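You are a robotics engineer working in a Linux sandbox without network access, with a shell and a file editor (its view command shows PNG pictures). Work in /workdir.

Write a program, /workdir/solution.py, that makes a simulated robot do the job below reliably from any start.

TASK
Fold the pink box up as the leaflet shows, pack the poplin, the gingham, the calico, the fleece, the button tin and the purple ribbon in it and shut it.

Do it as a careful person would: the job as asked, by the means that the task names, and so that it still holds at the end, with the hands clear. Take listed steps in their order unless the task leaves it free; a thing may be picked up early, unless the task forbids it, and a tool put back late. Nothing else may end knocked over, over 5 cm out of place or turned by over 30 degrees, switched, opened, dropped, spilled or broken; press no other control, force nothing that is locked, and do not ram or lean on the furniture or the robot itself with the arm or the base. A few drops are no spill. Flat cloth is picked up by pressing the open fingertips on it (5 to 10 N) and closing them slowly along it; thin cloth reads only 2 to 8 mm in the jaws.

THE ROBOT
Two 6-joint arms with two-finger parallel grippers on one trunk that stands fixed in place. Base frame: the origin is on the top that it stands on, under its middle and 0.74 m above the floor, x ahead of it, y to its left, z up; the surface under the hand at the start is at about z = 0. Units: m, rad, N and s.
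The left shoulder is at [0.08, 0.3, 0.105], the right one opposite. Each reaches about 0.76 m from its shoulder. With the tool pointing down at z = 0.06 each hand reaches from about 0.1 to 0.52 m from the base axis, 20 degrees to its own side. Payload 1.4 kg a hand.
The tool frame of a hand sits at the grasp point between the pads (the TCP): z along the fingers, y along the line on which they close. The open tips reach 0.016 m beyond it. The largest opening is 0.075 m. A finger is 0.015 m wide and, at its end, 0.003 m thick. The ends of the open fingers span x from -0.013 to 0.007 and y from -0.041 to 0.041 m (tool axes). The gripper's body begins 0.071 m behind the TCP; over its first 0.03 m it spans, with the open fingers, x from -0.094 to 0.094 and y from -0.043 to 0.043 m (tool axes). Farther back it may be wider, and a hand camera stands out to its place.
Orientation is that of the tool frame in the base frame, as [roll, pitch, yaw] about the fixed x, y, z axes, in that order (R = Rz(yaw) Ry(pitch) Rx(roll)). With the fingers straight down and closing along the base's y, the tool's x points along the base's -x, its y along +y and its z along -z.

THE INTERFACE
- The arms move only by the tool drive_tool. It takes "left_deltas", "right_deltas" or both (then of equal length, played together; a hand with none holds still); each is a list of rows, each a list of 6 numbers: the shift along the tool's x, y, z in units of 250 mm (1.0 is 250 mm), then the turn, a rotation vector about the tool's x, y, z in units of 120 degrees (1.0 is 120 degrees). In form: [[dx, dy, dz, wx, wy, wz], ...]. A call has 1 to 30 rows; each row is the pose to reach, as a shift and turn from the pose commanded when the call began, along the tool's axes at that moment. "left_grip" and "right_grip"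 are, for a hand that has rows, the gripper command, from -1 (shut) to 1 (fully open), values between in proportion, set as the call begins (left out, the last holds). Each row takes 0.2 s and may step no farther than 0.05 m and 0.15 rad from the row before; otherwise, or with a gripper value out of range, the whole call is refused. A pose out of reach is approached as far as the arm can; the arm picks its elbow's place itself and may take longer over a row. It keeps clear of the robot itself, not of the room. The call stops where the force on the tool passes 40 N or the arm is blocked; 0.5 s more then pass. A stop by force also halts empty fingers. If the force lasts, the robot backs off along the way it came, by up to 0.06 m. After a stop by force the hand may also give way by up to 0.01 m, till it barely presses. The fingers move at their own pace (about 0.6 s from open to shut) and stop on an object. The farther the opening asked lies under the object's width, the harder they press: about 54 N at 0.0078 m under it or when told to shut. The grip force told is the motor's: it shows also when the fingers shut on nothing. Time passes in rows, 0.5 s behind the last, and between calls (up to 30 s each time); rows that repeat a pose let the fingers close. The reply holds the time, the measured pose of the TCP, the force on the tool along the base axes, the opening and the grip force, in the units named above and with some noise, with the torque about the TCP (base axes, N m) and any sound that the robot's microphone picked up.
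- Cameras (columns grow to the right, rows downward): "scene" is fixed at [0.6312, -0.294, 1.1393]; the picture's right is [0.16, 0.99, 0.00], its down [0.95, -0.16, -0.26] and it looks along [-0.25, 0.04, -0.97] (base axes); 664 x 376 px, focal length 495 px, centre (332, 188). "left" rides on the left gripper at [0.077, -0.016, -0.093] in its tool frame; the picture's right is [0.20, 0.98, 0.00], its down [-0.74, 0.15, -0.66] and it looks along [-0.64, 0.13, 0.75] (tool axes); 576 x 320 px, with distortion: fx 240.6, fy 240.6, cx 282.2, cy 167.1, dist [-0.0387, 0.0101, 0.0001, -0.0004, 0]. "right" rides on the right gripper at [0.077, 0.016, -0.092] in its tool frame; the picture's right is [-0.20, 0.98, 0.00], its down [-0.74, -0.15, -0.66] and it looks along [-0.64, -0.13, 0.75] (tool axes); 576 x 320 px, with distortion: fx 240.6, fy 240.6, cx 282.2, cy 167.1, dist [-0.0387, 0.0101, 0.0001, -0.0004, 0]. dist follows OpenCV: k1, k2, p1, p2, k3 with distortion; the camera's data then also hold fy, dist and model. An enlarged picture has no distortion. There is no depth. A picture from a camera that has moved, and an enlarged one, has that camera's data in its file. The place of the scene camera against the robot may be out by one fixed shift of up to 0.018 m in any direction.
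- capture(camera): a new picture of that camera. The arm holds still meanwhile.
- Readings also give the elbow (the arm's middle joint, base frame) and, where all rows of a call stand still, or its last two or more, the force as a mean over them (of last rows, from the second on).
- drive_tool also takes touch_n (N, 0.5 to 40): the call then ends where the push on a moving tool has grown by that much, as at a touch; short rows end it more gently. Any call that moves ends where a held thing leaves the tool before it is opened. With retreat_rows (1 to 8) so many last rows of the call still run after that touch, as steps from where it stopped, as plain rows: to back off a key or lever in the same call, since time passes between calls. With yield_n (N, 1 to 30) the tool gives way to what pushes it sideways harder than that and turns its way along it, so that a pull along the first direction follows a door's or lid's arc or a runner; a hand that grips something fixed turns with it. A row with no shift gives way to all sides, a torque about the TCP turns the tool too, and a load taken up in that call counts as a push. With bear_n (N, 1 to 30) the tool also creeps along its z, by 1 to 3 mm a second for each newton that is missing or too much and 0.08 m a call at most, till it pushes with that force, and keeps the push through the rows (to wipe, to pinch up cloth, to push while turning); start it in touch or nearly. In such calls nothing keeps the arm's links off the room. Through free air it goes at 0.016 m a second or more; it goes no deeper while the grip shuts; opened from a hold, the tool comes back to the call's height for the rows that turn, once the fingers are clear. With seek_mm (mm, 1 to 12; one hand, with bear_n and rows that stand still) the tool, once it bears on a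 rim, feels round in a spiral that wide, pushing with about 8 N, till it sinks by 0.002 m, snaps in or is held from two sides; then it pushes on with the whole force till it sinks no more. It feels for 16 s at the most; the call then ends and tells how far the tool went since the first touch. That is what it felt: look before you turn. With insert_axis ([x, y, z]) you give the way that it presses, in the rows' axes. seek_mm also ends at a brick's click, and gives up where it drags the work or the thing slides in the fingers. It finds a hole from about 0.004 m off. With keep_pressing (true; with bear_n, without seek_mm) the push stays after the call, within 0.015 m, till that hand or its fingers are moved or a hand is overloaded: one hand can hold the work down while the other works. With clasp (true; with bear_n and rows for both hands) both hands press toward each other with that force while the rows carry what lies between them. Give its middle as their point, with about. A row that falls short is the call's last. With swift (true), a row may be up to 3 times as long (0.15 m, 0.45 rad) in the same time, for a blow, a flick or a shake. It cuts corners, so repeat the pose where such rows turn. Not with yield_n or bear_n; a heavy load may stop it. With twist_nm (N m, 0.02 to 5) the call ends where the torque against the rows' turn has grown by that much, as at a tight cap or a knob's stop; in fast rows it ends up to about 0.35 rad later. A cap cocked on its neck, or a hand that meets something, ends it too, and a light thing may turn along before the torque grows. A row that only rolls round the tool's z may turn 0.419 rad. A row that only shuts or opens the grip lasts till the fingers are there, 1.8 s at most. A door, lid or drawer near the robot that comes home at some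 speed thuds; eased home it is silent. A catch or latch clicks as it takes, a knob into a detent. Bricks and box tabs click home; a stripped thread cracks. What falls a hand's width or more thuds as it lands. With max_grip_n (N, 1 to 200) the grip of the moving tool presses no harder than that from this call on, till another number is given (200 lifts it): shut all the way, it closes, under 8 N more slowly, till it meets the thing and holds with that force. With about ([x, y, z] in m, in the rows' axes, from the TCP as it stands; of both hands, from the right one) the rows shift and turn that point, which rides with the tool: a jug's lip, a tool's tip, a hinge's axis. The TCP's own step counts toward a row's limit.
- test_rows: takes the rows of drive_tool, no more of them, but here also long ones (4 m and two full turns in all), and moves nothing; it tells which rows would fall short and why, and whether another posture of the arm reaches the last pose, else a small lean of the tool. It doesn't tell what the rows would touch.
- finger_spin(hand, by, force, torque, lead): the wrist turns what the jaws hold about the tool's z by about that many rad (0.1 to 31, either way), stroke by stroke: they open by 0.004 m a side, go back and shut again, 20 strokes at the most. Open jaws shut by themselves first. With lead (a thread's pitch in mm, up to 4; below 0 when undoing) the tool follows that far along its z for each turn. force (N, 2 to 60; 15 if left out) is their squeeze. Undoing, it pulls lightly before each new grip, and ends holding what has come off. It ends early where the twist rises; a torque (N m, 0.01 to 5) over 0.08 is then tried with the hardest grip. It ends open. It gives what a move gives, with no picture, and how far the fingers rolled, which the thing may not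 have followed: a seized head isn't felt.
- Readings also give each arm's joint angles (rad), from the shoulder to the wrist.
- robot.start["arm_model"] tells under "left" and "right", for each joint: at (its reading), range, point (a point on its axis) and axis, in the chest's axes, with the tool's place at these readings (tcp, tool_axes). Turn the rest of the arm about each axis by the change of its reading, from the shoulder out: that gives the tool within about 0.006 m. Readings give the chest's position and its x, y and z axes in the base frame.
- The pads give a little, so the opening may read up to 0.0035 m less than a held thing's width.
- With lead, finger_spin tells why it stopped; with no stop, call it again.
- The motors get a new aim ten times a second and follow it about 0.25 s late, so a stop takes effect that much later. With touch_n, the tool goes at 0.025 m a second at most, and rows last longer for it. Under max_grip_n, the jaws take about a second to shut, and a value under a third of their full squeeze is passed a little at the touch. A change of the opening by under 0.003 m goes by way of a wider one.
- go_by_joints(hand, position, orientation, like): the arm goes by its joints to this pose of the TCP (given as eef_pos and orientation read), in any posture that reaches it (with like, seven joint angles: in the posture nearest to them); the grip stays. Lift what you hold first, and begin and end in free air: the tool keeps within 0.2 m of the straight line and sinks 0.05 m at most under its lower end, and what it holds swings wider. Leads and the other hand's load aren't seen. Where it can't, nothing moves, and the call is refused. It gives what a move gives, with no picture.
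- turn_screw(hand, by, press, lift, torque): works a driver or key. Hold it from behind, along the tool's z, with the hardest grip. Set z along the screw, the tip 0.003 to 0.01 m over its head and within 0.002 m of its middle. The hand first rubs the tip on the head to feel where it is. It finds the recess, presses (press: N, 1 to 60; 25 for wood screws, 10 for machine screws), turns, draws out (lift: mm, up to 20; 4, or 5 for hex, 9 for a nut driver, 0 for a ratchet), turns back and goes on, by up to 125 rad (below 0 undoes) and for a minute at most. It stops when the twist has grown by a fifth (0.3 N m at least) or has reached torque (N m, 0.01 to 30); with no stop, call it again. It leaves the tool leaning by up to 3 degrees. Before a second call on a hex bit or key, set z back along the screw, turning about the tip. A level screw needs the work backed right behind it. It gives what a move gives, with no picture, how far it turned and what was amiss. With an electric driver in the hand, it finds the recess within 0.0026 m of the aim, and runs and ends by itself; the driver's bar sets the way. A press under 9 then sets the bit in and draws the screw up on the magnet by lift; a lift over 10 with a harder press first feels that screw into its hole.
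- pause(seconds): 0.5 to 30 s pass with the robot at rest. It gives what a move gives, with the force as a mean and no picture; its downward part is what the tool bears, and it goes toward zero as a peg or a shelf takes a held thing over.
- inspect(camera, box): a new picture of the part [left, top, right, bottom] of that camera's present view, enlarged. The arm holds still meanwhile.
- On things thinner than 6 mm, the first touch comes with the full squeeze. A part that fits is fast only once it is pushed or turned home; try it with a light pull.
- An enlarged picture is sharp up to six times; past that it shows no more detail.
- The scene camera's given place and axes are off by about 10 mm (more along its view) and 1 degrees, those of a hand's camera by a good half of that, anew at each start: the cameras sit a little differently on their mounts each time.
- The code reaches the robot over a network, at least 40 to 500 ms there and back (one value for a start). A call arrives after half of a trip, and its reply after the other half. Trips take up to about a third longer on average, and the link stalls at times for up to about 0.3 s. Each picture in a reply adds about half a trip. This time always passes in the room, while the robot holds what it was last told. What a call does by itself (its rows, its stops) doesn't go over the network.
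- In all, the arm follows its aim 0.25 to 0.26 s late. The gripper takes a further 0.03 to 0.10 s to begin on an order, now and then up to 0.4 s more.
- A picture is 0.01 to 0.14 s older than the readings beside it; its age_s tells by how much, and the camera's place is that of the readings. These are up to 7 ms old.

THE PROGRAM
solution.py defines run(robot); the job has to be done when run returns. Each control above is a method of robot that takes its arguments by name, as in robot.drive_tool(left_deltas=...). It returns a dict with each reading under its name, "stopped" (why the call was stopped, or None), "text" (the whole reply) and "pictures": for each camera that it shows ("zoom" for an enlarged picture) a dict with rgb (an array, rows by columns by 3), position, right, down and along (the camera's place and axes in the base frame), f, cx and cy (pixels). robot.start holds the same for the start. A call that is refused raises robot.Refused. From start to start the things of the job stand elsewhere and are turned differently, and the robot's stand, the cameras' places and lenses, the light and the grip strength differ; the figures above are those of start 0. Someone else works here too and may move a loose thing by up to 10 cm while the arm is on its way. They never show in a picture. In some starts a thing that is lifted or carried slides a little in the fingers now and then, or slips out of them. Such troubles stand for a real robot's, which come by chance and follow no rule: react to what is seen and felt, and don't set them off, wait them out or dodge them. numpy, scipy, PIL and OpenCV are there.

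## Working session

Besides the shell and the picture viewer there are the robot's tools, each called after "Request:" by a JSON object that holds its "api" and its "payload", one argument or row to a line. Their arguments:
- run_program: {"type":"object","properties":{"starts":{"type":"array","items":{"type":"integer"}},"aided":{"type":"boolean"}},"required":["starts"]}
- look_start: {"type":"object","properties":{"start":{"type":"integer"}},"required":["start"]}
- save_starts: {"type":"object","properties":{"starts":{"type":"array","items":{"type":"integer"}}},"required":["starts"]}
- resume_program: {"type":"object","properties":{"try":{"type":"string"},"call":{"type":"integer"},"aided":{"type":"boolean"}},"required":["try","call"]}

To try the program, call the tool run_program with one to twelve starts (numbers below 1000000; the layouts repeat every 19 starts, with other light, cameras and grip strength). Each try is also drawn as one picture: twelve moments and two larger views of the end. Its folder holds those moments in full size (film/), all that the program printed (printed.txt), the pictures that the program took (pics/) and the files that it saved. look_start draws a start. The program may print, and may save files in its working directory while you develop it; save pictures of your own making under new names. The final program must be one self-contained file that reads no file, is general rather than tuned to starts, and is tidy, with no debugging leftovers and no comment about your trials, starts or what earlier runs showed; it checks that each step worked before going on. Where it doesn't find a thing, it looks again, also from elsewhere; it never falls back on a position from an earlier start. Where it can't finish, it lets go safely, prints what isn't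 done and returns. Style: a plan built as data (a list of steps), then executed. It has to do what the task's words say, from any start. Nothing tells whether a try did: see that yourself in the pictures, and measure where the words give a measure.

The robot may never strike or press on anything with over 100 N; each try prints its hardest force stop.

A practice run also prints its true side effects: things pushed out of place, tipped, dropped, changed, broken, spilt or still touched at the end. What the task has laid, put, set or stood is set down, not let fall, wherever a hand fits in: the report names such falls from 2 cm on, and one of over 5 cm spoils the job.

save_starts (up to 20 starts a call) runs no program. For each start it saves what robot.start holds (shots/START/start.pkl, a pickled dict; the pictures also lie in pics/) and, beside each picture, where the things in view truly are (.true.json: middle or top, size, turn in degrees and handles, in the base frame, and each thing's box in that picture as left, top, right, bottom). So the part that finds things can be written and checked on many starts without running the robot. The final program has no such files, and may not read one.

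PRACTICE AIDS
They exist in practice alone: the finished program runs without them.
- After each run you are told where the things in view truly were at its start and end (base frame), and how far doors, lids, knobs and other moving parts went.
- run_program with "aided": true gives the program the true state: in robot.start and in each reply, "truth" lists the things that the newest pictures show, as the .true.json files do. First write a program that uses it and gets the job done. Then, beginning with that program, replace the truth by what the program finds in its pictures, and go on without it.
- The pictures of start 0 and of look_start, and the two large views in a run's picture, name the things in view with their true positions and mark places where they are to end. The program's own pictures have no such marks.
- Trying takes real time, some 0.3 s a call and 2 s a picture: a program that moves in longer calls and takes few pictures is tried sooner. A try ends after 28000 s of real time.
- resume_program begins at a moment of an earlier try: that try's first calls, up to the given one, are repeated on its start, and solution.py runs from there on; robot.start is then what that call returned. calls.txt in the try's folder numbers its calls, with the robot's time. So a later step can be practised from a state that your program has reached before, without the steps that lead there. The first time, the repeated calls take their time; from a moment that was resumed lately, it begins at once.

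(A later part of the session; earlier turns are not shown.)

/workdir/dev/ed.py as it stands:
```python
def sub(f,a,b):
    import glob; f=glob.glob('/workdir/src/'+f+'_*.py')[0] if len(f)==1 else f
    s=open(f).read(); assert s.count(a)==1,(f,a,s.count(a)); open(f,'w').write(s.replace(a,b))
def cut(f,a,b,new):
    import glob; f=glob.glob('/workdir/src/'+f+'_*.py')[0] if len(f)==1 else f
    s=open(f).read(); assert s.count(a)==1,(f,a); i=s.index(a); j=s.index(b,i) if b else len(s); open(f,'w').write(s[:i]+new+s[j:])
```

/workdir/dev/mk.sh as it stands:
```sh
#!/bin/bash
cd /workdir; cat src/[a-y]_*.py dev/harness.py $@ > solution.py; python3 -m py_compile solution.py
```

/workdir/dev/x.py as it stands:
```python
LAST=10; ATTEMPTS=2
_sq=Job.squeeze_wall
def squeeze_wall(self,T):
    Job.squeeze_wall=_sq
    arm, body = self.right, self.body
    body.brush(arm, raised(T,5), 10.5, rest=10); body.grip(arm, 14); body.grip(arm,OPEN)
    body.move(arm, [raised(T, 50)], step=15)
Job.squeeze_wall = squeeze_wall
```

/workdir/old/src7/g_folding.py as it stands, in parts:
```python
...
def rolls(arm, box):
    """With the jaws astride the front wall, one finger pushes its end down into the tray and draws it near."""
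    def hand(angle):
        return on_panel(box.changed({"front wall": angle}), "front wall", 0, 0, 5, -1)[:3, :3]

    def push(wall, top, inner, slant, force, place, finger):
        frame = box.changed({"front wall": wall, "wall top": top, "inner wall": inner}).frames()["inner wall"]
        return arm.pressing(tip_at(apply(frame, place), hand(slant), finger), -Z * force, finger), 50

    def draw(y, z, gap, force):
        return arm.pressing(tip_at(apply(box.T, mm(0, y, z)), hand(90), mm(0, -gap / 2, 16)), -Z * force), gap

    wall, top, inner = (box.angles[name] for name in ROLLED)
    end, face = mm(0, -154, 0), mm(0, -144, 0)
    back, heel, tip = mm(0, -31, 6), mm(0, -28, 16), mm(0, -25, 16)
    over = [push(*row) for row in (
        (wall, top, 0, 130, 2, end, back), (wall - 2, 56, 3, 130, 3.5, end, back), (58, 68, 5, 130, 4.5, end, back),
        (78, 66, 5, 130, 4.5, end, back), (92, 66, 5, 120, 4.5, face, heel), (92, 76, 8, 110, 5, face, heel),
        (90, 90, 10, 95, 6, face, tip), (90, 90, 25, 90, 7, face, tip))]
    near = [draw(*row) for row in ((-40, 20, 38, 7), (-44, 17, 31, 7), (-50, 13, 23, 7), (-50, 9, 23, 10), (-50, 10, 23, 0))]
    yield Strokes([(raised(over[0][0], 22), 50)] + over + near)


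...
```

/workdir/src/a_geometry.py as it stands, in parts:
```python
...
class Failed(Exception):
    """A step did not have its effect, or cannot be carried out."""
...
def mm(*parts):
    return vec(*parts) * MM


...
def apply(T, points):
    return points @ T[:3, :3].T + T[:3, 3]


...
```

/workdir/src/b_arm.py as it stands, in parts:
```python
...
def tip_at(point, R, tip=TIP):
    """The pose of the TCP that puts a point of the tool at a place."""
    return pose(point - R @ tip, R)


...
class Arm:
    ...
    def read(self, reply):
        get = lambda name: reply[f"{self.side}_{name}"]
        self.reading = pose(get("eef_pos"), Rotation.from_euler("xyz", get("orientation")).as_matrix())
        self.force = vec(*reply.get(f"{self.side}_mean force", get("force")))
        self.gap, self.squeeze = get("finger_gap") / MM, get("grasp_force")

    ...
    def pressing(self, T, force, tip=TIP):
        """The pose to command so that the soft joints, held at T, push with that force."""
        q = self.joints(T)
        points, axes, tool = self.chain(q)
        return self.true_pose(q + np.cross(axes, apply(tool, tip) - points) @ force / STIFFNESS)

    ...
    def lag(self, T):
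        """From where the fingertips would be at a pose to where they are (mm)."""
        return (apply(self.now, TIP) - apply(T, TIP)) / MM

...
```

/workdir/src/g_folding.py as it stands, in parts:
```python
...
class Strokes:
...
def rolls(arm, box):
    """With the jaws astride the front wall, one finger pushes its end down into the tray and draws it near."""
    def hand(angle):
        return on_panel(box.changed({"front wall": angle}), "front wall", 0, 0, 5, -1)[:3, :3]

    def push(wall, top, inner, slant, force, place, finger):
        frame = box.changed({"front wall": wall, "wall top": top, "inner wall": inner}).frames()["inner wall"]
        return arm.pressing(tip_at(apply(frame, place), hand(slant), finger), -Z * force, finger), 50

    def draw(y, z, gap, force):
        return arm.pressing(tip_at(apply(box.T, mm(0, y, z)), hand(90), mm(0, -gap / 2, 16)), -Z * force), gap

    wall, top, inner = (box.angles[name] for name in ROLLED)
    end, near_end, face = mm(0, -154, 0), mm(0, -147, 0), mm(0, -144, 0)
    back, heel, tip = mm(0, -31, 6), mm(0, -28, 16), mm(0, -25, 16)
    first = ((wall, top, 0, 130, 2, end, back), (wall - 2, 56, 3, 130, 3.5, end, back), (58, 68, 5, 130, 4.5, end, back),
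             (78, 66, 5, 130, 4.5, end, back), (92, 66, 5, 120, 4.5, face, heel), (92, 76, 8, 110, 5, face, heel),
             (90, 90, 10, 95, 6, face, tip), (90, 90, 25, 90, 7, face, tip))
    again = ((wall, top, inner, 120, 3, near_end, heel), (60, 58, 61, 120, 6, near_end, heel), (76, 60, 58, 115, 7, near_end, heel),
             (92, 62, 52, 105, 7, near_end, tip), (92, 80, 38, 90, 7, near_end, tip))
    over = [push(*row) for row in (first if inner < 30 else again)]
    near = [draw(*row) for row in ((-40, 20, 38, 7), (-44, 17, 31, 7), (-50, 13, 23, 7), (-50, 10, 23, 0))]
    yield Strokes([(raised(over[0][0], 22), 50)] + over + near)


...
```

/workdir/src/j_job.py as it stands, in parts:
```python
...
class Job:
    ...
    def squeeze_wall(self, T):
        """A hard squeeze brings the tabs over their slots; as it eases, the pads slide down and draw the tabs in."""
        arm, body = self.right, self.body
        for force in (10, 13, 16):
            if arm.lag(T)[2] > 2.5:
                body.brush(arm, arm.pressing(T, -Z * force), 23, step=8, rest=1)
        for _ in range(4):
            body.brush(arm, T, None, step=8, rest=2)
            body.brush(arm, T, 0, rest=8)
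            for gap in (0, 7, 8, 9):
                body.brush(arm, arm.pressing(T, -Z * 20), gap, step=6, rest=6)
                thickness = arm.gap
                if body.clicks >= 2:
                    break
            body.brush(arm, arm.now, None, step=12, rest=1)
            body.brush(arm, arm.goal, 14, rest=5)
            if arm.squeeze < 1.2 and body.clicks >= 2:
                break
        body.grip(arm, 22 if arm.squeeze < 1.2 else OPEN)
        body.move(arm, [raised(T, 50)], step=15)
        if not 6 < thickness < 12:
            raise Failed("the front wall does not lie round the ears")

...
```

Request:
{"api": "resume_program", "payload": {
  "try": "096_start41",
  "call": 326,
  "aided": true
}}

```text
start 41: the program ran to its end; ended at 947 s after 103 calls; force stops 0; side effects: none; picture: runs/098_start41/film.png
truly, at the start (base frame, m): pink box middle [0.267, -0.255, 0.002], turned 95.0 degrees; poplin middle [0.402, 0.007, 0.016], turned -163.0 degrees; pink box inside top [0.265, -0.255, 0.003], turned 95.0 degrees; gingham middle [0.294, -0.019, 0.016], turned -168.0 degrees; calico middle [0.383, 0.083, 0.016], turned -169.0 degrees; fleece middle [0.274, 0.056, 0.016], turned -164.0 degrees; button tin middle [0.358, 0.157, 0.017], turned -166.0 degrees; purple ribbon middle [0.261, 0.132, 0.017], turned -166.0 degrees; pink box inner wall middle [0.403, -0.243, 0.002], turned to 0.0 degrees (shut 90.0, open 0.0); pink box wall top middle [0.381, -0.245, 0.002], turned to -0.0 degrees (shut 90.0, open 0.0); pink box front wall middle [0.358, -0.247, 0.002], turned to -0.0 degrees (shut 90.0, open 0.0); pink box left front ear middle [0.369, -0.368, 0.002], turned to 0.0 degrees (shut 90.0, open 0.0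); pink box left side middle [0.277, -0.376, 0.002], turned to 0.0 degrees (shut 90.0, open 0.0); pink box right front ear middle [0.349, -0.127, 0.002], turned to 0.0 degrees (shut 90.0, open 0.0); pink box right side middle [0.256, -0.134, 0.002], turned to 0.0 degrees (shut 90.0, open 0.0); pink box back wall middle [0.176, -0.263, 0.002], turned to -0.0 degrees (shut 90.0, open 0.0)
truly, at the end (base frame, m): pink box middle [0.353, -0.385, 0.002], turned -174.0 degrees; poplin middle [0.402, 0.007, 0.016], turned -163.0 degrees; pink box inside top [0.354, -0.386, 0.003], turned -174.0 degrees; gingham middle [0.294, -0.019, 0.016], turned -168.0 degrees; calico middle [0.383, 0.083, 0.016], turned -169.0 degrees; fleece middle [0.274, 0.056, 0.016], turned -164.0 degrees; button tin middle [0.358, 0.157, 0.017], turned -166.0 degrees; purple ribbon middle [0.261, 0.132, 0.017], turned -166.0 degrees; pink box right back ear middle [0.257, -0.486, 0.021], turned to -13.9 degrees (shut 90.0, open 0.0); pink box back wall middle [0.363, -0.475, 0.002], turned to -0.1 degrees (shut 90.0, open 0.0); pink box lid middle [0.373, -0.561, 0.002], turned to 0.1 degrees (shut 90.0, open 0.0); pink box right side middle [0.252, -0.396, 0.021], turned to 88.8 degrees (shut 90.0, open 0.0); pink box right lid wing middle [0.262, -0.575, 0.002], turned to 0.4 degrees (shut 90.0, open 0.0); pink box left back ear middle [0.47, -0.462, 0.021], turned to -13.5 degrees (shut 90.0, open 0.0); pink box inner wall middle [0.345, -0.31, 0.046], turned to 49.6 degrees (shut 90.0, open 0.0); pink box right front ear middle [0.269, -0.325, 0.021], turned to 90.3 degrees (shut 90.0, open 0.0)
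truly, parts that move: pink box inner wall turns from 90 (shut) to 0 (open) degrees: 0 at the start, 0 to 93.6 on the way, 49.6 at the end; pink box wall top turns from 90 (shut) to 0 (open) degrees: -0 at the start, -0 to 98.4 on the way, 56.9 at the end; pink box front wall turns from 90 (shut) to 0 (open) degrees: -0 at the start, -0 to 90.7 on the way, 52.5 at the end; pink box left front ear turns from 90 (shut) to 0 (open) degrees: 0 at the start, 0 to 106.6 on the way, 90.6 at the end; pink box left side turns from 90 (shut) to 0 (open) degrees: 0 at the start, 0 to 92.2 on the way, 88.7 at the end; pink box right front ear turns from 90 (shut) to 0 (open) degrees: 0 at the start, 0 to 92.1 on the way, 90.3 at the end; pink box right side turns from 90 (shut) to 0 (open) degrees: 0 at the start, 0 to 92.2 on the way, 88.8 at the end; pink box back wall turns from 90 (shut) to 0 (open) degrees: -0 at the start, -0.2 to 1.8 on the way, -0.1 at the end
```

```bash
cd /workdir; cat runs/098*/log.txt | grep -v '  way\|^STOP.*left the tool\|FAILED.*slipped' | sed "s/ \(LS\|RS\|LBE\|RBE\|LFE\|RFE\)-\?[0-9]*//g" | tail -n +11 | cut -c1-130
```

```text
   . 339 brush r tip (0 -59 23) lag (-6 3 14) F (-0 -1 8) gap 38.0/0.1 T[352 -389 -173.0 0] FW91 WT98 IW22
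   . 340 brush r tip (0 -59 21) lag (0 0 0) F (1 1 2) gap 31.0/3.8 T[352 -388 -173.0 0] FW91 WT98 IW32
   . 341 brush r tip (0 -58 23) lag (0 0 0) F (1 -1 4) gap 33.6/3.9 T[352 -390 -173.0 0] FW90 WT97 IW28
   . 342 brush r tip (-0 -59 18) lag (-7 4 12) F (1 1 6) gap 31.2/0.1 T[353 -390 -173.0 0] FW90 WT98 IW34
   . 343 brush r tip (-0 -62 13) lag (-6 2 10) F (1 -1 7) gap 26.2/2.7 T[353 -389 -173.0 0] FW90 WT98 IW49
   . 344 brush r tip (0 -61 12) lag (0 1 2) F (-1 -1 2) gap 22.0/4.7 T[353 -392 -173.0 0] FW88 WT96 IW60
   . 345 brush r tip (-0 -58 16) lag (-0 3 1) F (1 -1 2) gap 13.9/23.7 T[354 -398 -174.0 2] FW89 WT76 IW94 BW2
   . 346 grip r tip (-1 -59 16) lag (-1 3 1) F (0 -0 2) gap 15.2/12.6 T[354 -398 -173.0 0] FW88 WT80 IW86
   . 347 grip r tip (-0 -61 15) lag (-0 1 -0) F (-0 0 0) gap 74.9/0.0 T[354 -394 -174.0 0] FW52 WT57 IW50
   . 348 squeeze_wall r tip (1 -61 56) lag (1 0 -4) F (0 -0 -1) gap 74.9/0.1 T[354 -394 -174.0 0] FW52 WT57 IW50
 fit 352 0.69 d3/0.7 E[357 -399 -173.1] FW54 | T[354 -394 -174.0 0] FW52 WT57 IW50
 fit 356 0.62 d10/0.6 E[354 -386 -173.0] FW73 | T[354 -394 -174.0 0] FW52 WT57 IW50
 fit 356 0.62 d10/0.6 E[354 -386 -173.0] FW73 | T[354 -394 -174.0 0] FW52 WT57 IW50
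 fit 356 0.77 d3/0.5 E[356 -399 -172.9] FW52 | T[354 -394 -174.0 0] FW52 WT57 IW50
 fit 356 0.62 d1/0.6 E[354 -386 -173.0] FW73 | T[354 -394 -174.0 0] FW52 WT57 IW50
 fit 356 0.77 d3/0.5 E[356 -399 -172.9] FW52 | T[354 -394 -174.0 0] FW52 WT57 IW50
 fit 361 0.59 d10/0.4 E[354 -387 -172.8] FW81 | T[354 -394 -174.0 0] IW50
 fit 361 0.59 d10/0.4 E[354 -387 -172.8] FW81 | T[354 -394 -174.0 0] IW50
 fit 361 0.74 d4/0.5 E[356 -400 -172.8] FW51 | T[354 -394 -174.0 0] IW50
 fit 361 0.59 d0/0.4 E[354 -387 -172.8] FW81 | T[354 -394 -174.0 0] IW50
 fit 361 0.74 d4/0.5 E[356 -400 -172.8] FW51 | T[354 -394 -174.0 0] IW50
FAILED 361 expect the front wall stands at 51 degrees
 fit 366 0.71 d1/0.1 E[356 -399 -172.9] FW52 | T[354 -394 -174.0 0] FW52 WT57 IW50
  chk 370 0.76 d2/0.1 E[355 -400 -172.8] | T[354 -394 -174.0 0] FW52 WT57 IW50
   . 371 brush r tip (0 -88 56) lag (0 -1 2) F (-1 0 2) gap 50.0/0.1 T[354 -394 -174.0 0] FW50 WT65 IW56
   . 372 brush r tip (-0 -83 54) lag (-0 -6 8) F (-0 -2 5) gap 49.8/0.0 T[354 -394 -174.0 0] FW54 WT66 IW58
   . 373 brush r tip (-1 -83 52) lag (-2 -14 15) F (-2 0 10) gap 49.4/0.1 T[354 -394 -174.0 0] FW54 WT66 IW58
   . 374 brush r tip (-0 -82 49) lag (-4 -21 21) F (-1 -1 12) gap 49.2/0.1 T[354 -394 -174.0 0] FW54 WT65 IW58
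   . 375 brush r tip (0 -84 41) lag (-7 -16 24) F (-1 -3 17) gap 49.2/0.2 T[354 -394 -174.0 0] FW56 WT64 IW60
   . 376 brush r tip (0 -78 40) lag (-6 -16 30) F (1 -4 21) gap 37.8/0.0 T[354 -394 -174.0 0] FW56 WT63 IW60
   . 377 brush r tip (0 -74 39) lag (-6 -11 32) F (-0 -4 23) gap 30.6/0.1 T[354 -394 -174.0 0] FW57 WT63 IW61
   . 378 brush r tip (0 -70 38) lag (-6 -6 35) F (-1 -2 26) gap 23.2/0.1 T[354 -394 -174.0 0] FW57 WT63 IW61
   . 379 brush r tip (-0 -70 39) lag (-0 -9 29) F (1 -2 20) gap 23.2/0.1 T[354 -394 -174.0 0] FW58 WT63 IW61
   . 380 brush r tip (2 -70 35) lag (-8 -5 39) F (1 -3 28) gap 23.2/0.0 T[354 -394 -174.0 0] FW58 WT63 IW61
   . 381 brush r tip (3 -71 34) lag (-10 -4 43) F (1 -1 30) gap 23.2/0.1 T[354 -394 -174.0 0] FW58 WT63 IW61
   . 382 brush r tip (3 -71 33) lag (-13 -3 46) F (1 -1 32) gap 23.2/0.0 T[354 -394 -174.0 0] FW58 WT63 IW61
   . 383 brush r tip (-0 -70 39) lag (-0 -9 29) F (2 -2 20) gap 23.2/0.1 T[354 -394 -174.0 0] FW58 WT63 IW61
   . 384 brush r tip (-2 -65 39) lag (-2 -4 29) F (2 -1 19) gap 0.0/37.1 T[355 -392 -174.0 0] FW57 WT65 IW58
   . 385 brush r tip (0 -67 32) lag (-19 3 51) F (1 -0 36) gap 0.0/37.0 T[355 -392 -174.0 0] FW57 WT65 IW59
   . 386 brush r tip (-0 -67 32) lag (-20 3 51) F (1 -0 35) gap 8.0/10.0 T[355 -392 -174.0 0] FW57 WT65 IW59
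   . 387 brush r tip (-0 -67 32) lag (-20 3 51) F (1 -1 35) gap 9.7/10.6 T[355 -392 -174.0 0] FW57 WT65 IW59
   . 388 brush r tip (-0 -67 32) lag (-20 3 51) F (1 -0 35) gap 9.5/9.3 T[355 -392 -174.0 0] FW57 WT65 IW59
   . 389 brush r tip (-3 -67 40) lag (-3 -0 8) F (1 -1 5) gap 7.8/1.5 T[355 -392 -174.0 0] FW57 WT65 IW59
   . 390 brush r tip (-4 -67 40) lag (-3 -0 8) F (0 -1 5) gap 13.7/0.0 T[355 -392 -174.0 0] FW57 WT65 IW58
   . 391 brush r tip (-4 -65 38) lag (-4 -4 28) F (2 -1 19) gap 13.7/0.1 T[355 -392 -174.0 0] FW57 WT65 IW58
   . 392 brush r tip (-5 -64 39) lag (-5 -2 29) F (1 -1 19) gap 0.0/38.6 T[356 -393 -174.0 0] FW57 WT65 IW59
   . 393 brush r tip (-2 -65 32) lag (-22 5 51) F (1 -0 35) gap 0.0/38.8 T[356 -393 -174.0 0] FW57 WT65 IW59
   . 394 brush r tip (-3 -64 32) lag (-22 6 51) F (1 -0 34) gap 6.8/4.2 T[356 -393 -174.0 0] FW57 WT64 IW59
   . 395 brush r tip (-3 -64 33) lag (-23 6 51) F (1 -0 34) gap 8.4/4.0 T[356 -393 -174.0 0] FW57 WT63 IW61
   . 396 brush r tip (-3 -64 33) lag (-23 6 51) F (1 -0 34) gap 8.4/3.7 T[356 -393 -174.0 0] FW57 WT63 IW61
   . 397 brush r tip (-6 -64 40) lag (-3 0 8) F (2 -1 4) gap 7.8/0.4 T[356 -393 -174.0 0] FW57 WT63 IW61
   . 398 brush r tip (-6 -64 40) lag (-3 0 8) F (1 -0 4) gap 13.7/0.0 T[356 -393 -174.0 0] FW56 WT63 IW60
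   . 399 brush r tip (-6 -63 39) lag (-6 -2 29) F (1 -0 20) gap 13.7/0.2 T[356 -393 -174.0 0] FW56 WT63 IW60
   . 400 brush r tip (-7 -62 39) lag (-7 -0 29) F (1 -1 19) gap 0.0/38.2 T[356 -393 -174.0 0] FW56 WT63 IW61
   . 401 brush r tip (-4 -63 32) lag (-24 7 51) F (2 -0 35) gap 0.0/38.7 T[356 -393 -174.0 0] FW56 WT62 IW62
   . 402 brush r tip (-5 -63 32) lag (-24 7 51) F (2 -0 35) gap 6.5/3.2 T[357 -391 -174.0 0] FW57 WT59 IW66
   . 403 brush r tip (-5 -62 32) lag (-25 8 51) F (2 0 35) gap 8.9/1.6 T[357 -391 -174.0 0] FW57 WT58 IW66
   . 404 brush r tip (-5 -62 32) lag (-25 8 51) F (2 0 34) gap 8.9/0.7 T[357 -391 -174.0 0] FW57 WT58 IW66
   . 405 brush r tip (-8 -61 40) lag (-3 1 8) F (2 -1 4) gap 8.7/0.4 T[357 -391 -174.0 0] FW57 WT60 IW64
   . 406 brush r tip (-8 -61 40) lag (-3 1 8) F (0 0 5) gap 13.7/0.0 T[356 -390 -174.0 0] FW56 WT61 IW63
   . 407 brush r tip (-8 -61 38) lag (-8 1 28) F (2 -0 20) gap 13.7/0.0 T[356 -390 -174.0 0] FW56 WT61 IW63
   . 408 brush r tip (-8 -63 38) lag (-8 -1 28) F (1 -1 19) gap 0.0/38.7 T[357 -390 -174.0 0] FW56 WT61 IW64
   . 409 brush r tip (-5 -64 32) lag (-25 6 51) F (2 -0 35) gap 0.0/38.7 T[357 -390 -174.0 0] FW57 WT60 IW64
   . 410 brush r tip (-6 -63 32) lag (-26 7 51) F (2 0 34) gap 7.0/5.6 T[357 -387 -174.0 0] FW57 WT59 IW65
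   . 411 brush r tip (-6 -63 32) lag (-26 7 51) F (2 0 34) gap 7.4/0.1 T[357 -387 -174.0 0] FW57 WT59 IW65
   . 412 brush r tip (-6 -63 32) lag (-26 7 51) F (2 0 34) gap 7.4/0.0 T[357 -387 -174.0 0] FW58 WT59 IW65
   . 413 brush r tip (-9 -62 40) lag (-3 1 8) F (0 1 5) gap 7.6/0.1 T[357 -387 -174.0 0] FW58 WT60 IW64
   . 414 brush r tip (-9 -61 40) lag (-3 3 8) F (0 1 5) gap 13.5/0.0 T[357 -387 -174.0 0] FW57 WT60 IW64
   . 415 grip r tip (-9 -60 41) lag (-3 3 8) F (1 1 5) gap 21.5/0.0 T[356 -384 -174.0 0] FW57 WT60 IW64
   . 416 squeeze_wall r tip (1 -61 58) lag (1 0 -2) F (2 -0 -2) gap 21.5/0.0 T[353 -385 -174.0 0] FW52 WT57 IW50
 fit 420 0.67 d10/0.4 E[356 -390 -173.3] FW54 | T[353 -385 -174.0 0] FW52 WT57 IW50
 fit 424 0.70 d10/0.1 E[355 -390 -173.0] FW52 | T[353 -385 -174.0 0] FW52 WT57 IW50
 fit 429 0.68 d10/0.1 E[355 -390 -173.0] FW52 | T[353 -385 -174.0 0] IW50
FAILED 429 expect the front wall stands at 52 degrees
Trace expect:1457 < roll:1587 < carry_out:1877 <run_path>.Failed: the front wall stands at 52 degrees
```

```bash
cd /workdir && cat > /tmp/e.py <<'E'
exec(open('/workdir/dev/ed.py').read())
cut('g','''    again = (''','''    over = [push''','''    again = ((wall, top, inner, 120, 3, end, heel), (58, 58, 58, 120, 7, end, heel, 5), (70, 60, 58, 115, 7, end, heel, 5),
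             (82, 62, 58, 110, 7, end, heel, 4), (92, 62, 48, 100, 7, face, tip, 2), (92, 85, 32, 90, 7, face, tip))
''')
sub('g','end, near_end, face = mm(0, -154, 0), mm(0, -147, 0), mm(0, -144, 0)','end, face = mm(0, -154, 0), mm(0, -144, 0)')
sub('g','force, place, finger):','force, place, finger, pull=0):')
sub('g','''        return arm.pressing(tip_at(apply(frame, place), hand(slant), finger), -Z * force, finger), 50''',
'''        return arm.pressing(tip_at(apply(frame, place), hand(slant), finger), pull * box.T[:3, 1] - force * Z, finger), 50''')
sub('j','''        for force in (10, 13, 16):
''','''        if arm.lag(T)[2] > 15:
            raise Failed("the fingers have not come down astride the front wall")
        for force in (10, 13, 16):
''')
E
python3 /tmp/e.py; sed -i 's/raised(T,5), 10.5, rest=10/raised(T,3), 9, rest=10/' dev/x.py; dev/mk.sh dev/x.py
```

```text
(no output)
```

Request:
{"api": "resume_program", "payload": {
  "try": "096_start41",
  "call": 326,
  "aided": true
}}

```text
start 41: the program ran to its end; ended at 869 s after 65 calls; force stops 1, the hardest at 40 N; side effects: kit box front is still touched; kit box inner is still touched; picture: runs/099_start41/film.png
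truly, at the start (base frame, m): pink box middle [0.267, -0.255, 0.002], turned 95.0 degrees; poplin middle [0.402, 0.007, 0.016], turned -163.0 degrees; pink box inside top [0.265, -0.255, 0.003], turned 95.0 degrees; gingham middle [0.294, -0.019, 0.016], turned -168.0 degrees; calico middle [0.383, 0.083, 0.016], turned -169.0 degrees; fleece middle [0.274, 0.056, 0.016], turned -164.0 degrees; button tin middle [0.358, 0.157, 0.017], turned -166.0 degrees; purple ribbon middle [0.261, 0.132, 0.017], turned -166.0 degrees; pink box inner wall middle [0.403, -0.243, 0.002], turned to 0.0 degrees (shut 90.0, open 0.0); pink box wall top middle [0.381, -0.245, 0.002], turned to -0.0 degrees (shut 90.0, open 0.0); pink box front wall middle [0.358, -0.247, 0.002], turned to -0.0 degrees (shut 90.0, open 0.0); pink box left front ear middle [0.369, -0.368, 0.002], turned to 0.0 degrees (shut 90.0, open 0.0); pink box left side middle [0.277, -0.376, 0.002], turned to 0.0 degrees (shut 90.0, open 0.0); pink box right front ear middle [0.349, -0.127, 0.002], turned to 0.0 degrees (shut 90.0, open 0.0); pink box right side middle [0.256, -0.134, 0.002], turned to 0.0 degrees (shut 90.0, open 0.0); pink box back wall middle [0.176, -0.263, 0.002], turned to -0.0 degrees (shut 90.0, open 0.0)
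truly, at the end (base frame, m): pink box middle [0.362, -0.42, 0.002], turned -174.0 degrees; poplin middle [0.402, 0.007, 0.016], turned -163.0 degrees; pink box inside top [0.362, -0.422, 0.003], turned -174.0 degrees; gingham middle [0.294, -0.019, 0.016], turned -168.0 degrees; calico middle [0.383, 0.083, 0.016], turned -169.0 degrees; fleece middle [0.274, 0.056, 0.016], turned -164.0 degrees; button tin middle [0.358, 0.157, 0.017], turned -166.0 degrees; purple ribbon middle [0.261, 0.132, 0.017], turned -166.0 degrees; pink box front wall middle [0.354, -0.344, 0.021], turned to 75.6 degrees (shut 90.0, open 0.0); pink box wall top middle [0.353, -0.34, 0.044], turned to 15.5 degrees (shut 90.0, open 0.0); pink box inner wall middle [0.354, -0.343, 0.066], turned to 7.9 degrees (shut 90.0, open 0.0); pink box right side middle [0.26, -0.431, 0.022], turned to 88.1 degrees (shut 90.0, open 0.0); pink box left side middle [0.464, -0.409, 0.022], turned to 86.5 degrees (shut 90.0, open 0.0); pink box back wall middle [0.372, -0.511, 0.002], turned to 0.4 degrees (shut 90.0, open 0.0); pink box right back ear middle [0.265, -0.521, 0.021], turned to -14.0 degrees (shut 90.0, open 0.0); pink box left back ear middle [0.479, -0.498, 0.02], turned to -13.6 degrees (shut 90.0, open 0.0)
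truly, parts that move: pink box inner wall turns from 90 (shut) to 0 (open) degrees: 0 at the start, -1.8 to 89.3 on the way, 7.9 at the end; pink box wall top turns from 90 (shut) to 0 (open) degrees: -0 at the start, -0 to 98.5 on the way, 15.5 at the end; pink box front wall turns from 90 (shut) to 0 (open) degrees: -0 at the start, -0 to 90.7 on the way, 75.6 at the end; pink box left front ear turns from 90 (shut) to 0 (open) degrees: 0 at the start, 0 to 90.2 on the way, 88.9 at the end; pink box left side turns from 90 (shut) to 0 (open) degrees: 0 at the start, 0 to 90.1 on the way, 86.5 at the end; pink box right front ear turns from 90 (shut) to 0 (open) degrees: 0 at the start, 0 to 92.1 on the way, 88.8 at the end; pink box right side turns from 90 (shut) to 0 (open) degrees: 0 at the start, 0 to 90.3 on the way, 88.1 at the end; pink box back wall turns from 90 (shut) to 0 (open) degrees: -0 at the start, -0.9 to 1.3 on the way, 0.4 at the end
```

```bash
cd /workdir; cat runs/099*/log.txt | grep -v '  way\|^STOP.*left the tool\|FAILED.*slipped\|^ fit' | sed "s/ \(LS\|RS\|LBE\|RBE\|LFE\|RFE\)-\?[0-9]*//g" | tail -n +14 | cut -c1-130
```

```text
   . 342 brush r tip (0 -65 13) lag (-6 -0 10) F (-1 -0 8) gap 21.7/4.1 T[352 -388 -173.0 0] FW90 WT98 IW56
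   . 343 brush r tip (1 -63 12) lag (1 -2 2) F (2 -2 1) gap 22.8/5.0 T[352 -388 -173.0 0] FW90 WT98 IW56
   . 344 brush r tip (-1 -59 16) lag (-1 3 3) F (-1 -1 3) gap 14.8/32.7 T[354 -397 -174.0 1] FW88 WT78 IW89
   . 345 grip r tip (-0 -59 14) lag (-0 3 1) F (0 -0 2) gap 15.4/7.6 T[353 -397 -174.0 0] FW88 WT78 IW89
   . 346 grip r tip (0 -61 11) lag (0 0 -2) F (-0 -0 0) gap 75.0/0.1 T[353 -396 -174.0 0] FW52 WT57 IW49
   . 347 squeeze_wall r tip (1 -62 56) lag (1 -0 -4) F (-0 -0 -1) gap 75.0/0.0 T[353 -396 -174.0 0] FW52 WT57 IW49
FAILED 360 expect the front wall stands at 50 degrees
  chk 369 0.73 d3/0.2 E[354 -403 -173.2] | T[353 -396 -174.0 0] FW52 WT57 IW49
   . 370 brush r tip (-0 -80 54) lag (-0 -0 -1) F (-1 -0 0) gap 50.0/0.0 T[353 -396 -174.0 0] FW52 WT57 IW49
   . 371 brush r tip (-6 -50 38) lag (0 -2 -2) F (-0 -1 -0) gap 50.0/0.2 T[353 -396 -174.0 0] FW52 WT57 IW49
   . 372 brush r tip (-6 -45 34) lag (-1 -4 -0) F (-1 -0 0) gap 50.2/0.9 T[353 -396 -174.0 0] FW53 WT66 IW53
   . 373 brush r tip (-6 -46 33) lag (-3 -4 6) F (-0 1 6) gap 50.2/0.4 T[353 -396 -174.0 0] FW51 WT66 IW55
   . 374 brush r tip (-5 -58 34) lag (-8 -1 6) F (-1 1 3) gap 50.0/0.1 T[353 -396 -174.0 0] FW36 WT67 IW58
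   . 375 brush r tip (5 -71 18) lag (-2 -1 -1) F (-1 -0 1) gap 50.0/0.1 T[354 -411 -173.0 0] FW41 WT57 IW49
   . 376 brush r tip (6 -64 9) lag (-0 -2 -1) F (-1 -0 0) gap 38.0/0.0 T[355 -414 -173.0 0] FW41 WT57 IW49
   . 377 brush r tip (6 -64 6) lag (-0 -2 -0) F (-1 0 1) gap 31.0/0.1 T[355 -417 -173.0 0] FW41 WT56 IW49
   . 378 brush r tip (5 -65 6) lag (-1 -1 4) F (-0 1 5) gap 27.2/30.2 T[356 -420 -173.0 0] FW38 WT50 IW52
   . 379 brush r tip (0 -64 10) lag (0 -3 -0) F (0 0 2) gap 23.9/8.0 T[361 -422 -173.0 0] FW39 WT48 IW44
   . 380 brush r tip (0 -64 10) lag (0 -3 -0) F (0 -0 2) gap 23.9/8.3 T[361 -422 -173.0 0] FW39 WT48 IW44
   . 381 brush r tip (-2 -56 24) lag (-2 6 14) F (1 -0 9) gap 6.7/28.2 T[363 -424 -173.0 0] FW66 WT28 IW3
   . 382 brush r tip (0 -57 18) lag (-19 13 37) F (0 -0 27) gap 6.5/28.8 T[363 -424 -173.0 0] FW66 WT28 IW3
   . 383 brush r tip (-1 -59 15) lag (-20 11 33) F (-0 -1 24) gap 11.8/38.1 T[362 -426 -173.0 1] FW54 WT45 IW7
   . 384 brush r tip (-0 -59 15) lag (-20 11 33) F (-0 -1 24) gap 11.8/29.8 T[362 -426 -173.0 1] FW54 WT45 IW7
   . 385 brush r tip (-0 -59 15) lag (-20 11 33) F (-0 -1 24) gap 11.8/25.0 T[362 -426 -173.0 1] FW54 WT45 IW7
   . 386 brush r tip (-1 -56 19) lag (-1 2 4) F (0 -0 5) gap 10.4/11.6 T[362 -426 -173.0 0] FW58 WT37 IW7
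   . 387 brush r tip (-1 -58 18) lag (-0 0 3) F (-0 -0 1) gap 14.4/0.0 T[363 -427 -173.0 0] FW48 WT43 IW17
   . 388 brush r tip (-1 -61 15) lag (-1 1 5) F (0 -0 4) gap 14.8/4.9 T[363 -423 -173.0 0] FW52 WT44 IW15
   . 389 brush r tip (-3 -52 21) lag (-3 9 11) F (1 1 8) gap 2.7/22.2 T[363 -417 -174.0 0] FW85 WT7 IW-2
   . 390 brush r tip (-2 -53 17) lag (-22 17 36) F (1 1 25) gap 2.7/23.0 T[363 -417 -174.0 0] FW85 WT7
STOP 391 stopped in row 1 (right hand): the force on the tool passed its limit at 40 N (the readings are from after the stop); the
FAILED 391 move_together a move was cut short (stopped in row 1 (right hand): the force on the tool passed its limit at 40 N (the 
   . 391 brush r tip (-1 -52 13) lag (0 0 0) F (0 -1 26) gap 8.0/2.7 T[362 -421 -174.0 1] FW74 WT15 IW8
Trace move_together:310 < _move:1948 < move:281 < brush:330 < squeeze_wall:1602 < roll:1585 < carry_out:1879 <run_path>.Failed: a 
```

```bash
cd /workdir && wc -l src/*.py && cat dev/x.py && cat dev/mk.sh && cat src/g_folding.py
```

```text
  109 src/a_geometry.py
  253 src/b_arm.py
   77 src/c_picture.py
  207 src/d_box.py
  152 src/e_calibrate.py
   55 src/f_table.py
  245 src/g_folding.py
  101 src/h_shutting.py
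  125 src/i_items.py
  503 src/j_job.py
   72 src/k_plan.py
 1899 total
LAST=10; ATTEMPTS=2
_sq=Job.squeeze_wall
def squeeze_wall(self,T):
    Job.squeeze_wall=_sq
    arm, body = self.right, self.body
    body.brush(arm, raised(T,3), 9, rest=10); body.grip(arm, 14); body.grip(arm,OPEN)
    body.move(arm, [raised(T, 50)], step=15)
Job.squeeze_wall = squeeze_wall
#!/bin/bash
cd /workdir; cat src/[a-y]_*.py dev/harness.py $@ > solution.py; python3 -m py_compile solution.py
# ---------------------------------------------------------------- ways to move and fold the box
# Each planner yields the ways in which a hand could do a thing, the most wanted first.

MIDDLE_SPOTS, ANY_SPIN = mm((0, 50, 3), (0, -10, 3), (-50, 20, 3)), range(-90, 270, 45)
CORNER_SPOTS, LENGTHWISE = mm((-112, 184, 3), (112, 184, 3), (-118, -55, 3), (118, -55, 3)), (0, 180)
ROLLED = {"front wall": 90, "wall top": 85, "inner wall": 95}
UNROLLED = {"front wall": 52, "wall top": 56, "inner wall": 61}     # how the wall springs back if it does not lock
EASY = 0.08                                                         # rad between a joint and its end
LEANS = (0, 5, -5, 10, -10, 15, -15, 20, -20, 25, -25, 30, -30, 35, -35, 40, -40)


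@dataclass
class Pinch:
    """Come with open jaws, shut them at work[0], do the work, dwell, come back, let go and leave."""
    approach: list
    work: list
    back: list
    retreat: list
    result: Box
    gap: float = 24
    dwell: float = 0

    def __iter__(self):
        return iter(self.approach + self.work + self.back)


@dataclass
class Strokes:
    """Poses that a hand takes one by one, each with an opening of the jaws."""
    steps: list

    def __iter__(self):
        return (T for T, _ in self.steps)


def ease(arm, way):
    return min(arm.slack(T) for T in way)


def easiest(arm, ways):
    """The first way that the arm follows with ease, or else the one that suits it best."""
    best, most = None, 0.01
    for way in ways:
        slack = ease(arm, way)
        if slack > EASY:
            return way
        if slack > most:
            best, most = way, slack
    if best is None:
        raise Failed(f"the work is out of the {arm.side} arm's reach")
    return best


def set_by(angle):
    """Where a crease comes to rest after it has been bent to an angle."""
    return 0.7 * (angle - 24)


def moved_along(box, T, *shift):
    return pose(box.T[:3, :3] @ mm(*shift)) @ T


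def on_panel(box, name, along, depth, lean, flip):
    """The hand with a panel between its pads, the tips depth mm from the crease and along mm along it."""
    panel = PANELS[name]
    R = axes_along(-panel.way, flip * panel.axis) @ rot(-Y * lean)
    return box.frames()[name] @ tip_at(panel.crease + (along * panel.axis + depth * panel.way) * MM, R)


def on_ear(box, name, height, lean, flip):
    """The hand from above with an upright ear between its pads, the tips height mm over the floor."""
    ear = PANELS[name]
    side = PANELS[ear.parent]
    R = axes_along(-side.way - ear.way * np.tan(lean * DEG), -flip * ear.way)
    return box.frames()[name] @ tip_at(vec(side.crease[0], *ear.crease[1:]) + (side.way * height + ear.way * 37) * MM, R)


def swivel(box, spot, angle):
    """The flat blank's way as a spot of it is dragged round: friction makes it turn about a point beyond its middle."""
    lever = (spot - BALANCE) * LEVEL
    pivot = BALANCE - lever * (0.125 / norm(lever)) ** 2
    return [box.T @ turned(pivot, Z * a) for a in np.linspace(0, angle, 6)]


def slides(arm, way, spots, spins, force=8):
    """Press the open fingertips on a spot of the flat blank, and lead it along a way."""
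    for spot, spin, lean in itertools.product(spots, spins, (0, 8)):
        poses = [T @ tip_at(spot, rot(Z * spin) @ DOWN @ rot(-Y * lean)) for T in way]
        poses = [between(poses[0], T, 1.2) for T in poses]      # the card trails behind the fingertips
        pulls = [0.45 * unit(B[:3, 3] - A[:3, 3]) for A, B in zip(poses, poses[1:])]
        yield ([raised(poses[0], 40), poses[0], arm.pressing(poses[0], -Z * force)]
               + [arm.pressing(T, (pull - Z) * force) for T, pull in zip(poses, pulls[:1] + pulls)]
               + [poses[-1], raised(poses[-1], 40)])


def side_lifts(arm, box, name, top=118):
    """Fork a flat side where it hangs over the table's edge, and bend it up."""
    s = PANELS[name].axis[1]
    for lean in range(10, 50, 2):
        def at(angle, depth, lift=1):
            return raised(on_panel(box.changed({name: angle}), name, -40 * s, depth, lean, s), lift)

        yield Pinch([at(40, 28, 30), at(40, 28, 0), at(40, 3, 0)], [at(a, 15) for a in np.linspace(40, top, 9)],
                    [at(a, 15) for a in np.linspace(top, 70, 5)], [at(70, 55)],
                    box.changed({name: set_by(top)}), gap=OPEN, dwell=3)


def carries(arm, box, way):
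    """Take the box by a side wall, and lead it along a way just above the table."""
    lid, gap = box.rim(["lid", "flap", *WINGS]), 30 if box.angles["back wall"] < 10 else 24
    for lean, name, flip in itertools.product(LEANS, ("left side", "right side"), (1, -1)):
        held = box.changed({name: min(box.angles[name], 86)})

        def at(T, depth=16):
            return on_panel(held.at(T), name, 0, depth, lean, flip)

        if min(hand_clearance(at(way[0], depth), lid, gap) for depth in (16, 38, 60)) > 5 * MM:
            yield Pinch([at(way[0], 60), at(way[0])], [at(way[0])] + [raised(at(T), 5) for T in way],
                        [at(way[-1])], [at(way[-1], 60)], box.at(way[-1]), gap=gap)


def side_folds(arm, box, name, top=152):
    """Fold a raised side far over, so that it springs back upright, with its ears a little splayed."""
    start = box.angles[name]
    result = box.changed({name: 88, **{ear: -16 for ear, panel in PANELS.items() if panel.parent == name}})
    for lean in LEANS:
        def at(angle, depth=19):
            return on_panel(box.changed({name: angle}), name, 0, depth, lean, PANELS[name].axis[1])

        yield Pinch([at(start, 55), at(start)], [arm.pressing(at(a), -Z) for a in np.linspace(start, top, 10)],
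                    [at(a) for a in np.linspace(top, 92, 6)], [at(92, 55)], result, gap=30, dwell=15)


def ear_folds(arm, box, name, top=150):
    """Turn an ear far in: lifted over the edge of the wall under it, then pressing the box down so that it stays."""
    start, side = box.angles[name], PANELS[name].parent
    for lean, flip in ((0, 1), (15, -1), (10, -1), (0, -1), (10, 1), (-10, 1), (-10, -1)):
        def at(angle, height=15, lift=0):
            return on_ear(box.changed({name: angle, side: 87}).tipped(name, -lift), name, height, lean, flip)

        def bearing(angle):
            return arm.pressing(at(angle, lift=3), -Z * np.interp(angle, (30, 90), (0, 3)))

        yield Pinch([at(start, 55), at(start)], [at(start)] + [bearing(a) for a in np.linspace(start, top, 13)],
                    [bearing(a) for a in np.linspace(top, 98, 7)[1:]] + [at(95)], [at(95, 55)],
                    box.changed({name: 89}), gap=24 if start < 30 else 44, dwell=10)


def front_wall_bends(arm, box, top=62):
    """Tip the box over its flat front wall, which then stands off the table."""
    def at(angle, height=12):
        held = box.changed({"left front ear": 90, "left side": 88}).tipped("front wall", angle)
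        return on_ear(held, "left front ear", height, 10, -1)

    yield Pinch([at(0, 55), at(0)], [arm.pressing(at(a), -Z * min(3, a / 8)) for a in (0, 5, 25, 45, top)],
                [at(a) for a in (40, 25, 10, 0)], [at(0, 55)], box.changed({"front wall": set_by(top)}), dwell=12)


def front_wall_folds(arm, box, top=91):
    start = box.angles["front wall"]
    for lean in (10, 15, 20):
        def at(angle, depth=27):
            return on_panel(box.changed({"front wall": angle}), "front wall", 0, depth, lean, -1)

        steep = at(max(start + 2, 29))[:3, :3]
        approach = [tip_at(apply(at(*place), TIP), steep) for place in ((start, 105), (start, 50), (start + 2, 27))]
        yield Pinch(approach, approach[-1:] + [arm.pressing(at(a), -Z * 1.5) for a in np.linspace(max(start, 40), top, 5)],
                    [at(a) for a in (80, 65, 52)], [at(52, 105)], box.changed({"front wall": set_by(top)}), dwell=20)


def wall_top_folds(arm, box, top=84):
    wall, start = box.angles["front wall"], box.angles["wall top"]

    def at(wall, angle, depth=2):
        return on_panel(box.changed({"front wall": wall, "wall top": angle}), "wall top", 0, depth, 10, -1)

    work = [arm.pressing(at(62, a), -Z * 3) for a in np.linspace(start, top, 4)[1:]]
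    yield Pinch([at(wall, start, 60), at(wall, start)], [at(wall, start)] + work, [at(wall, top / 2)],
                [at(wall, top / 2, 60)], box.changed({"wall top": set_by(top)}), dwell=1)


def rolls(arm, box):
    """With the jaws astride the front wall, one finger pushes its end down into the tray and draws it near."""
    def hand(angle):
        return on_panel(box.changed({"front wall": angle}), "front wall", 0, 0, 5, -1)[:3, :3]

    def push(wall, top, inner, slant, force, place, finger, pull=0):
        frame = box.changed({"front wall": wall, "wall top": top, "inner wall": inner}).frames()["inner wall"]
        return arm.pressing(tip_at(apply(frame, place), hand(slant), finger), pull * box.T[:3, 1] - force * Z, finger), 50

    def draw(y, z, gap, force):
        return arm.pressing(tip_at(apply(box.T, mm(0, y, z)), hand(90), mm(0, -gap / 2, 16)), -Z * force), gap

    wall, top, inner = (box.angles[name] for name in ROLLED)
    end, face = mm(0, -154, 0), mm(0, -144, 0)
    back, heel, tip = mm(0, -31, 6), mm(0, -28, 16), mm(0, -25, 16)
    first = ((wall, top, 0, 130, 2, end, back), (wall - 2, 56, 3, 130, 3.5, end, back), (58, 68, 5, 130, 4.5, end, back),
             (78, 66, 5, 130, 4.5, end, back), (92, 66, 5, 120, 4.5, face, heel), (92, 76, 8, 110, 5, face, heel),
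             (90, 90, 10, 95, 6, face, tip), (90, 90, 25, 90, 7, face, tip))
    again = ((wall, top, inner, 120, 3, end, heel), (58, 58, 58, 120, 7, end, heel, 5), (70, 60, 58, 115, 7, end, heel, 5),
             (82, 62, 58, 110, 7, end, heel, 4), (92, 62, 48, 100, 7, face, tip, 2), (92, 85, 32, 90, 7, face, tip))
    over = [push(*row) for row in (first if inner < 30 else again)]
    near = [draw(*row) for row in ((-40, 20, 38, 7), (-44, 17, 31, 7), (-50, 13, 23, 7), (-50, 10, 23, 0))]
    yield Strokes([(raised(over[0][0], 22), 50)] + over + near)


def straddles(arm, box):
    """Come astride the rolled front wall from above."""
    for lean, flip in itertools.product(LEANS, (-1, 1)):
        T = moved_along(box, on_panel(box, "front wall", 0, 9, 5 + lean, flip), 0, 4, 0)
        yield Strokes([(raised(T, 50), 30), (T, 30)])


def presses(arm, point, force, jaws):
    """Come from above, and push down on a point with the fingertips, the jaws' line along a direction."""
    for lean, flip in itertools.product(LEANS, (1, -1)):
        T = tip_at(point, axes_along(-Z, flip * np.cross(jaws, Z)) @ rot(Y * lean), mm(-3, 0, 16))
        yield [raised(T, 30), arm.pressing(T, -Z * 2), arm.pressing(T, -Z * force), T, raised(T, 30)]


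def back_wall_bends(arm, box, top=78):
    """Tip the tray over the flat back wall, which then stands off the table with the lid."""
    for flip in (-1, 1):
        def at(angle, depth=15):
            return on_panel(box.changed({"right side": 86}).tipped("back wall", angle), "right side", -20, depth, 15 * flip, flip)

        yield Pinch([at(0, 55), at(0)], [arm.pressing(at(a), -Z * min(2, a / 10)) for a in np.linspace(0, top, 14)],
                    [at(a) for a in np.linspace(top, 0, 14)], [at(0, 55)],
                    box.changed({"back wall": set_by(top)}), gap=30, dwell=10)


def lid_edge_folds(arm, box, name, top, dwell):
    """Fold the flap, with the lid laid on the table for it, or a wing, where it is."""
    start, end = box.angles[name], set_by(top) + 2
    hand, lowered = (start, box.lid_angle) if name == "flap" else (max(start, 33), 0)
    for lean, flip in itertools.product(LEANS, (1, -1)):
        def at(angle, t=0, depth=19):
            return on_panel(box.changed({name: angle}).tipped("back wall", lowered * min(t, 1)), name, 0, depth, lean, flip)

        grasp = at(hand, 0, 19 - 31.5 * (1 - np.cos((hand - start) * DEG)))
        yield Pinch([at(hand, 0, 55), grasp], [grasp] + [at(hand + (top - hand) * t, 1.3 * t) for t in np.linspace(0, 1, 10)],
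                    [at(top + (end - top) * min(1, 1.3 * t), 1 - t) for t in np.linspace(0, 1, 6)], [at(end, 0, 55)],
                    box.changed({name: set_by(top)}), gap=42, dwell=dwell)
```

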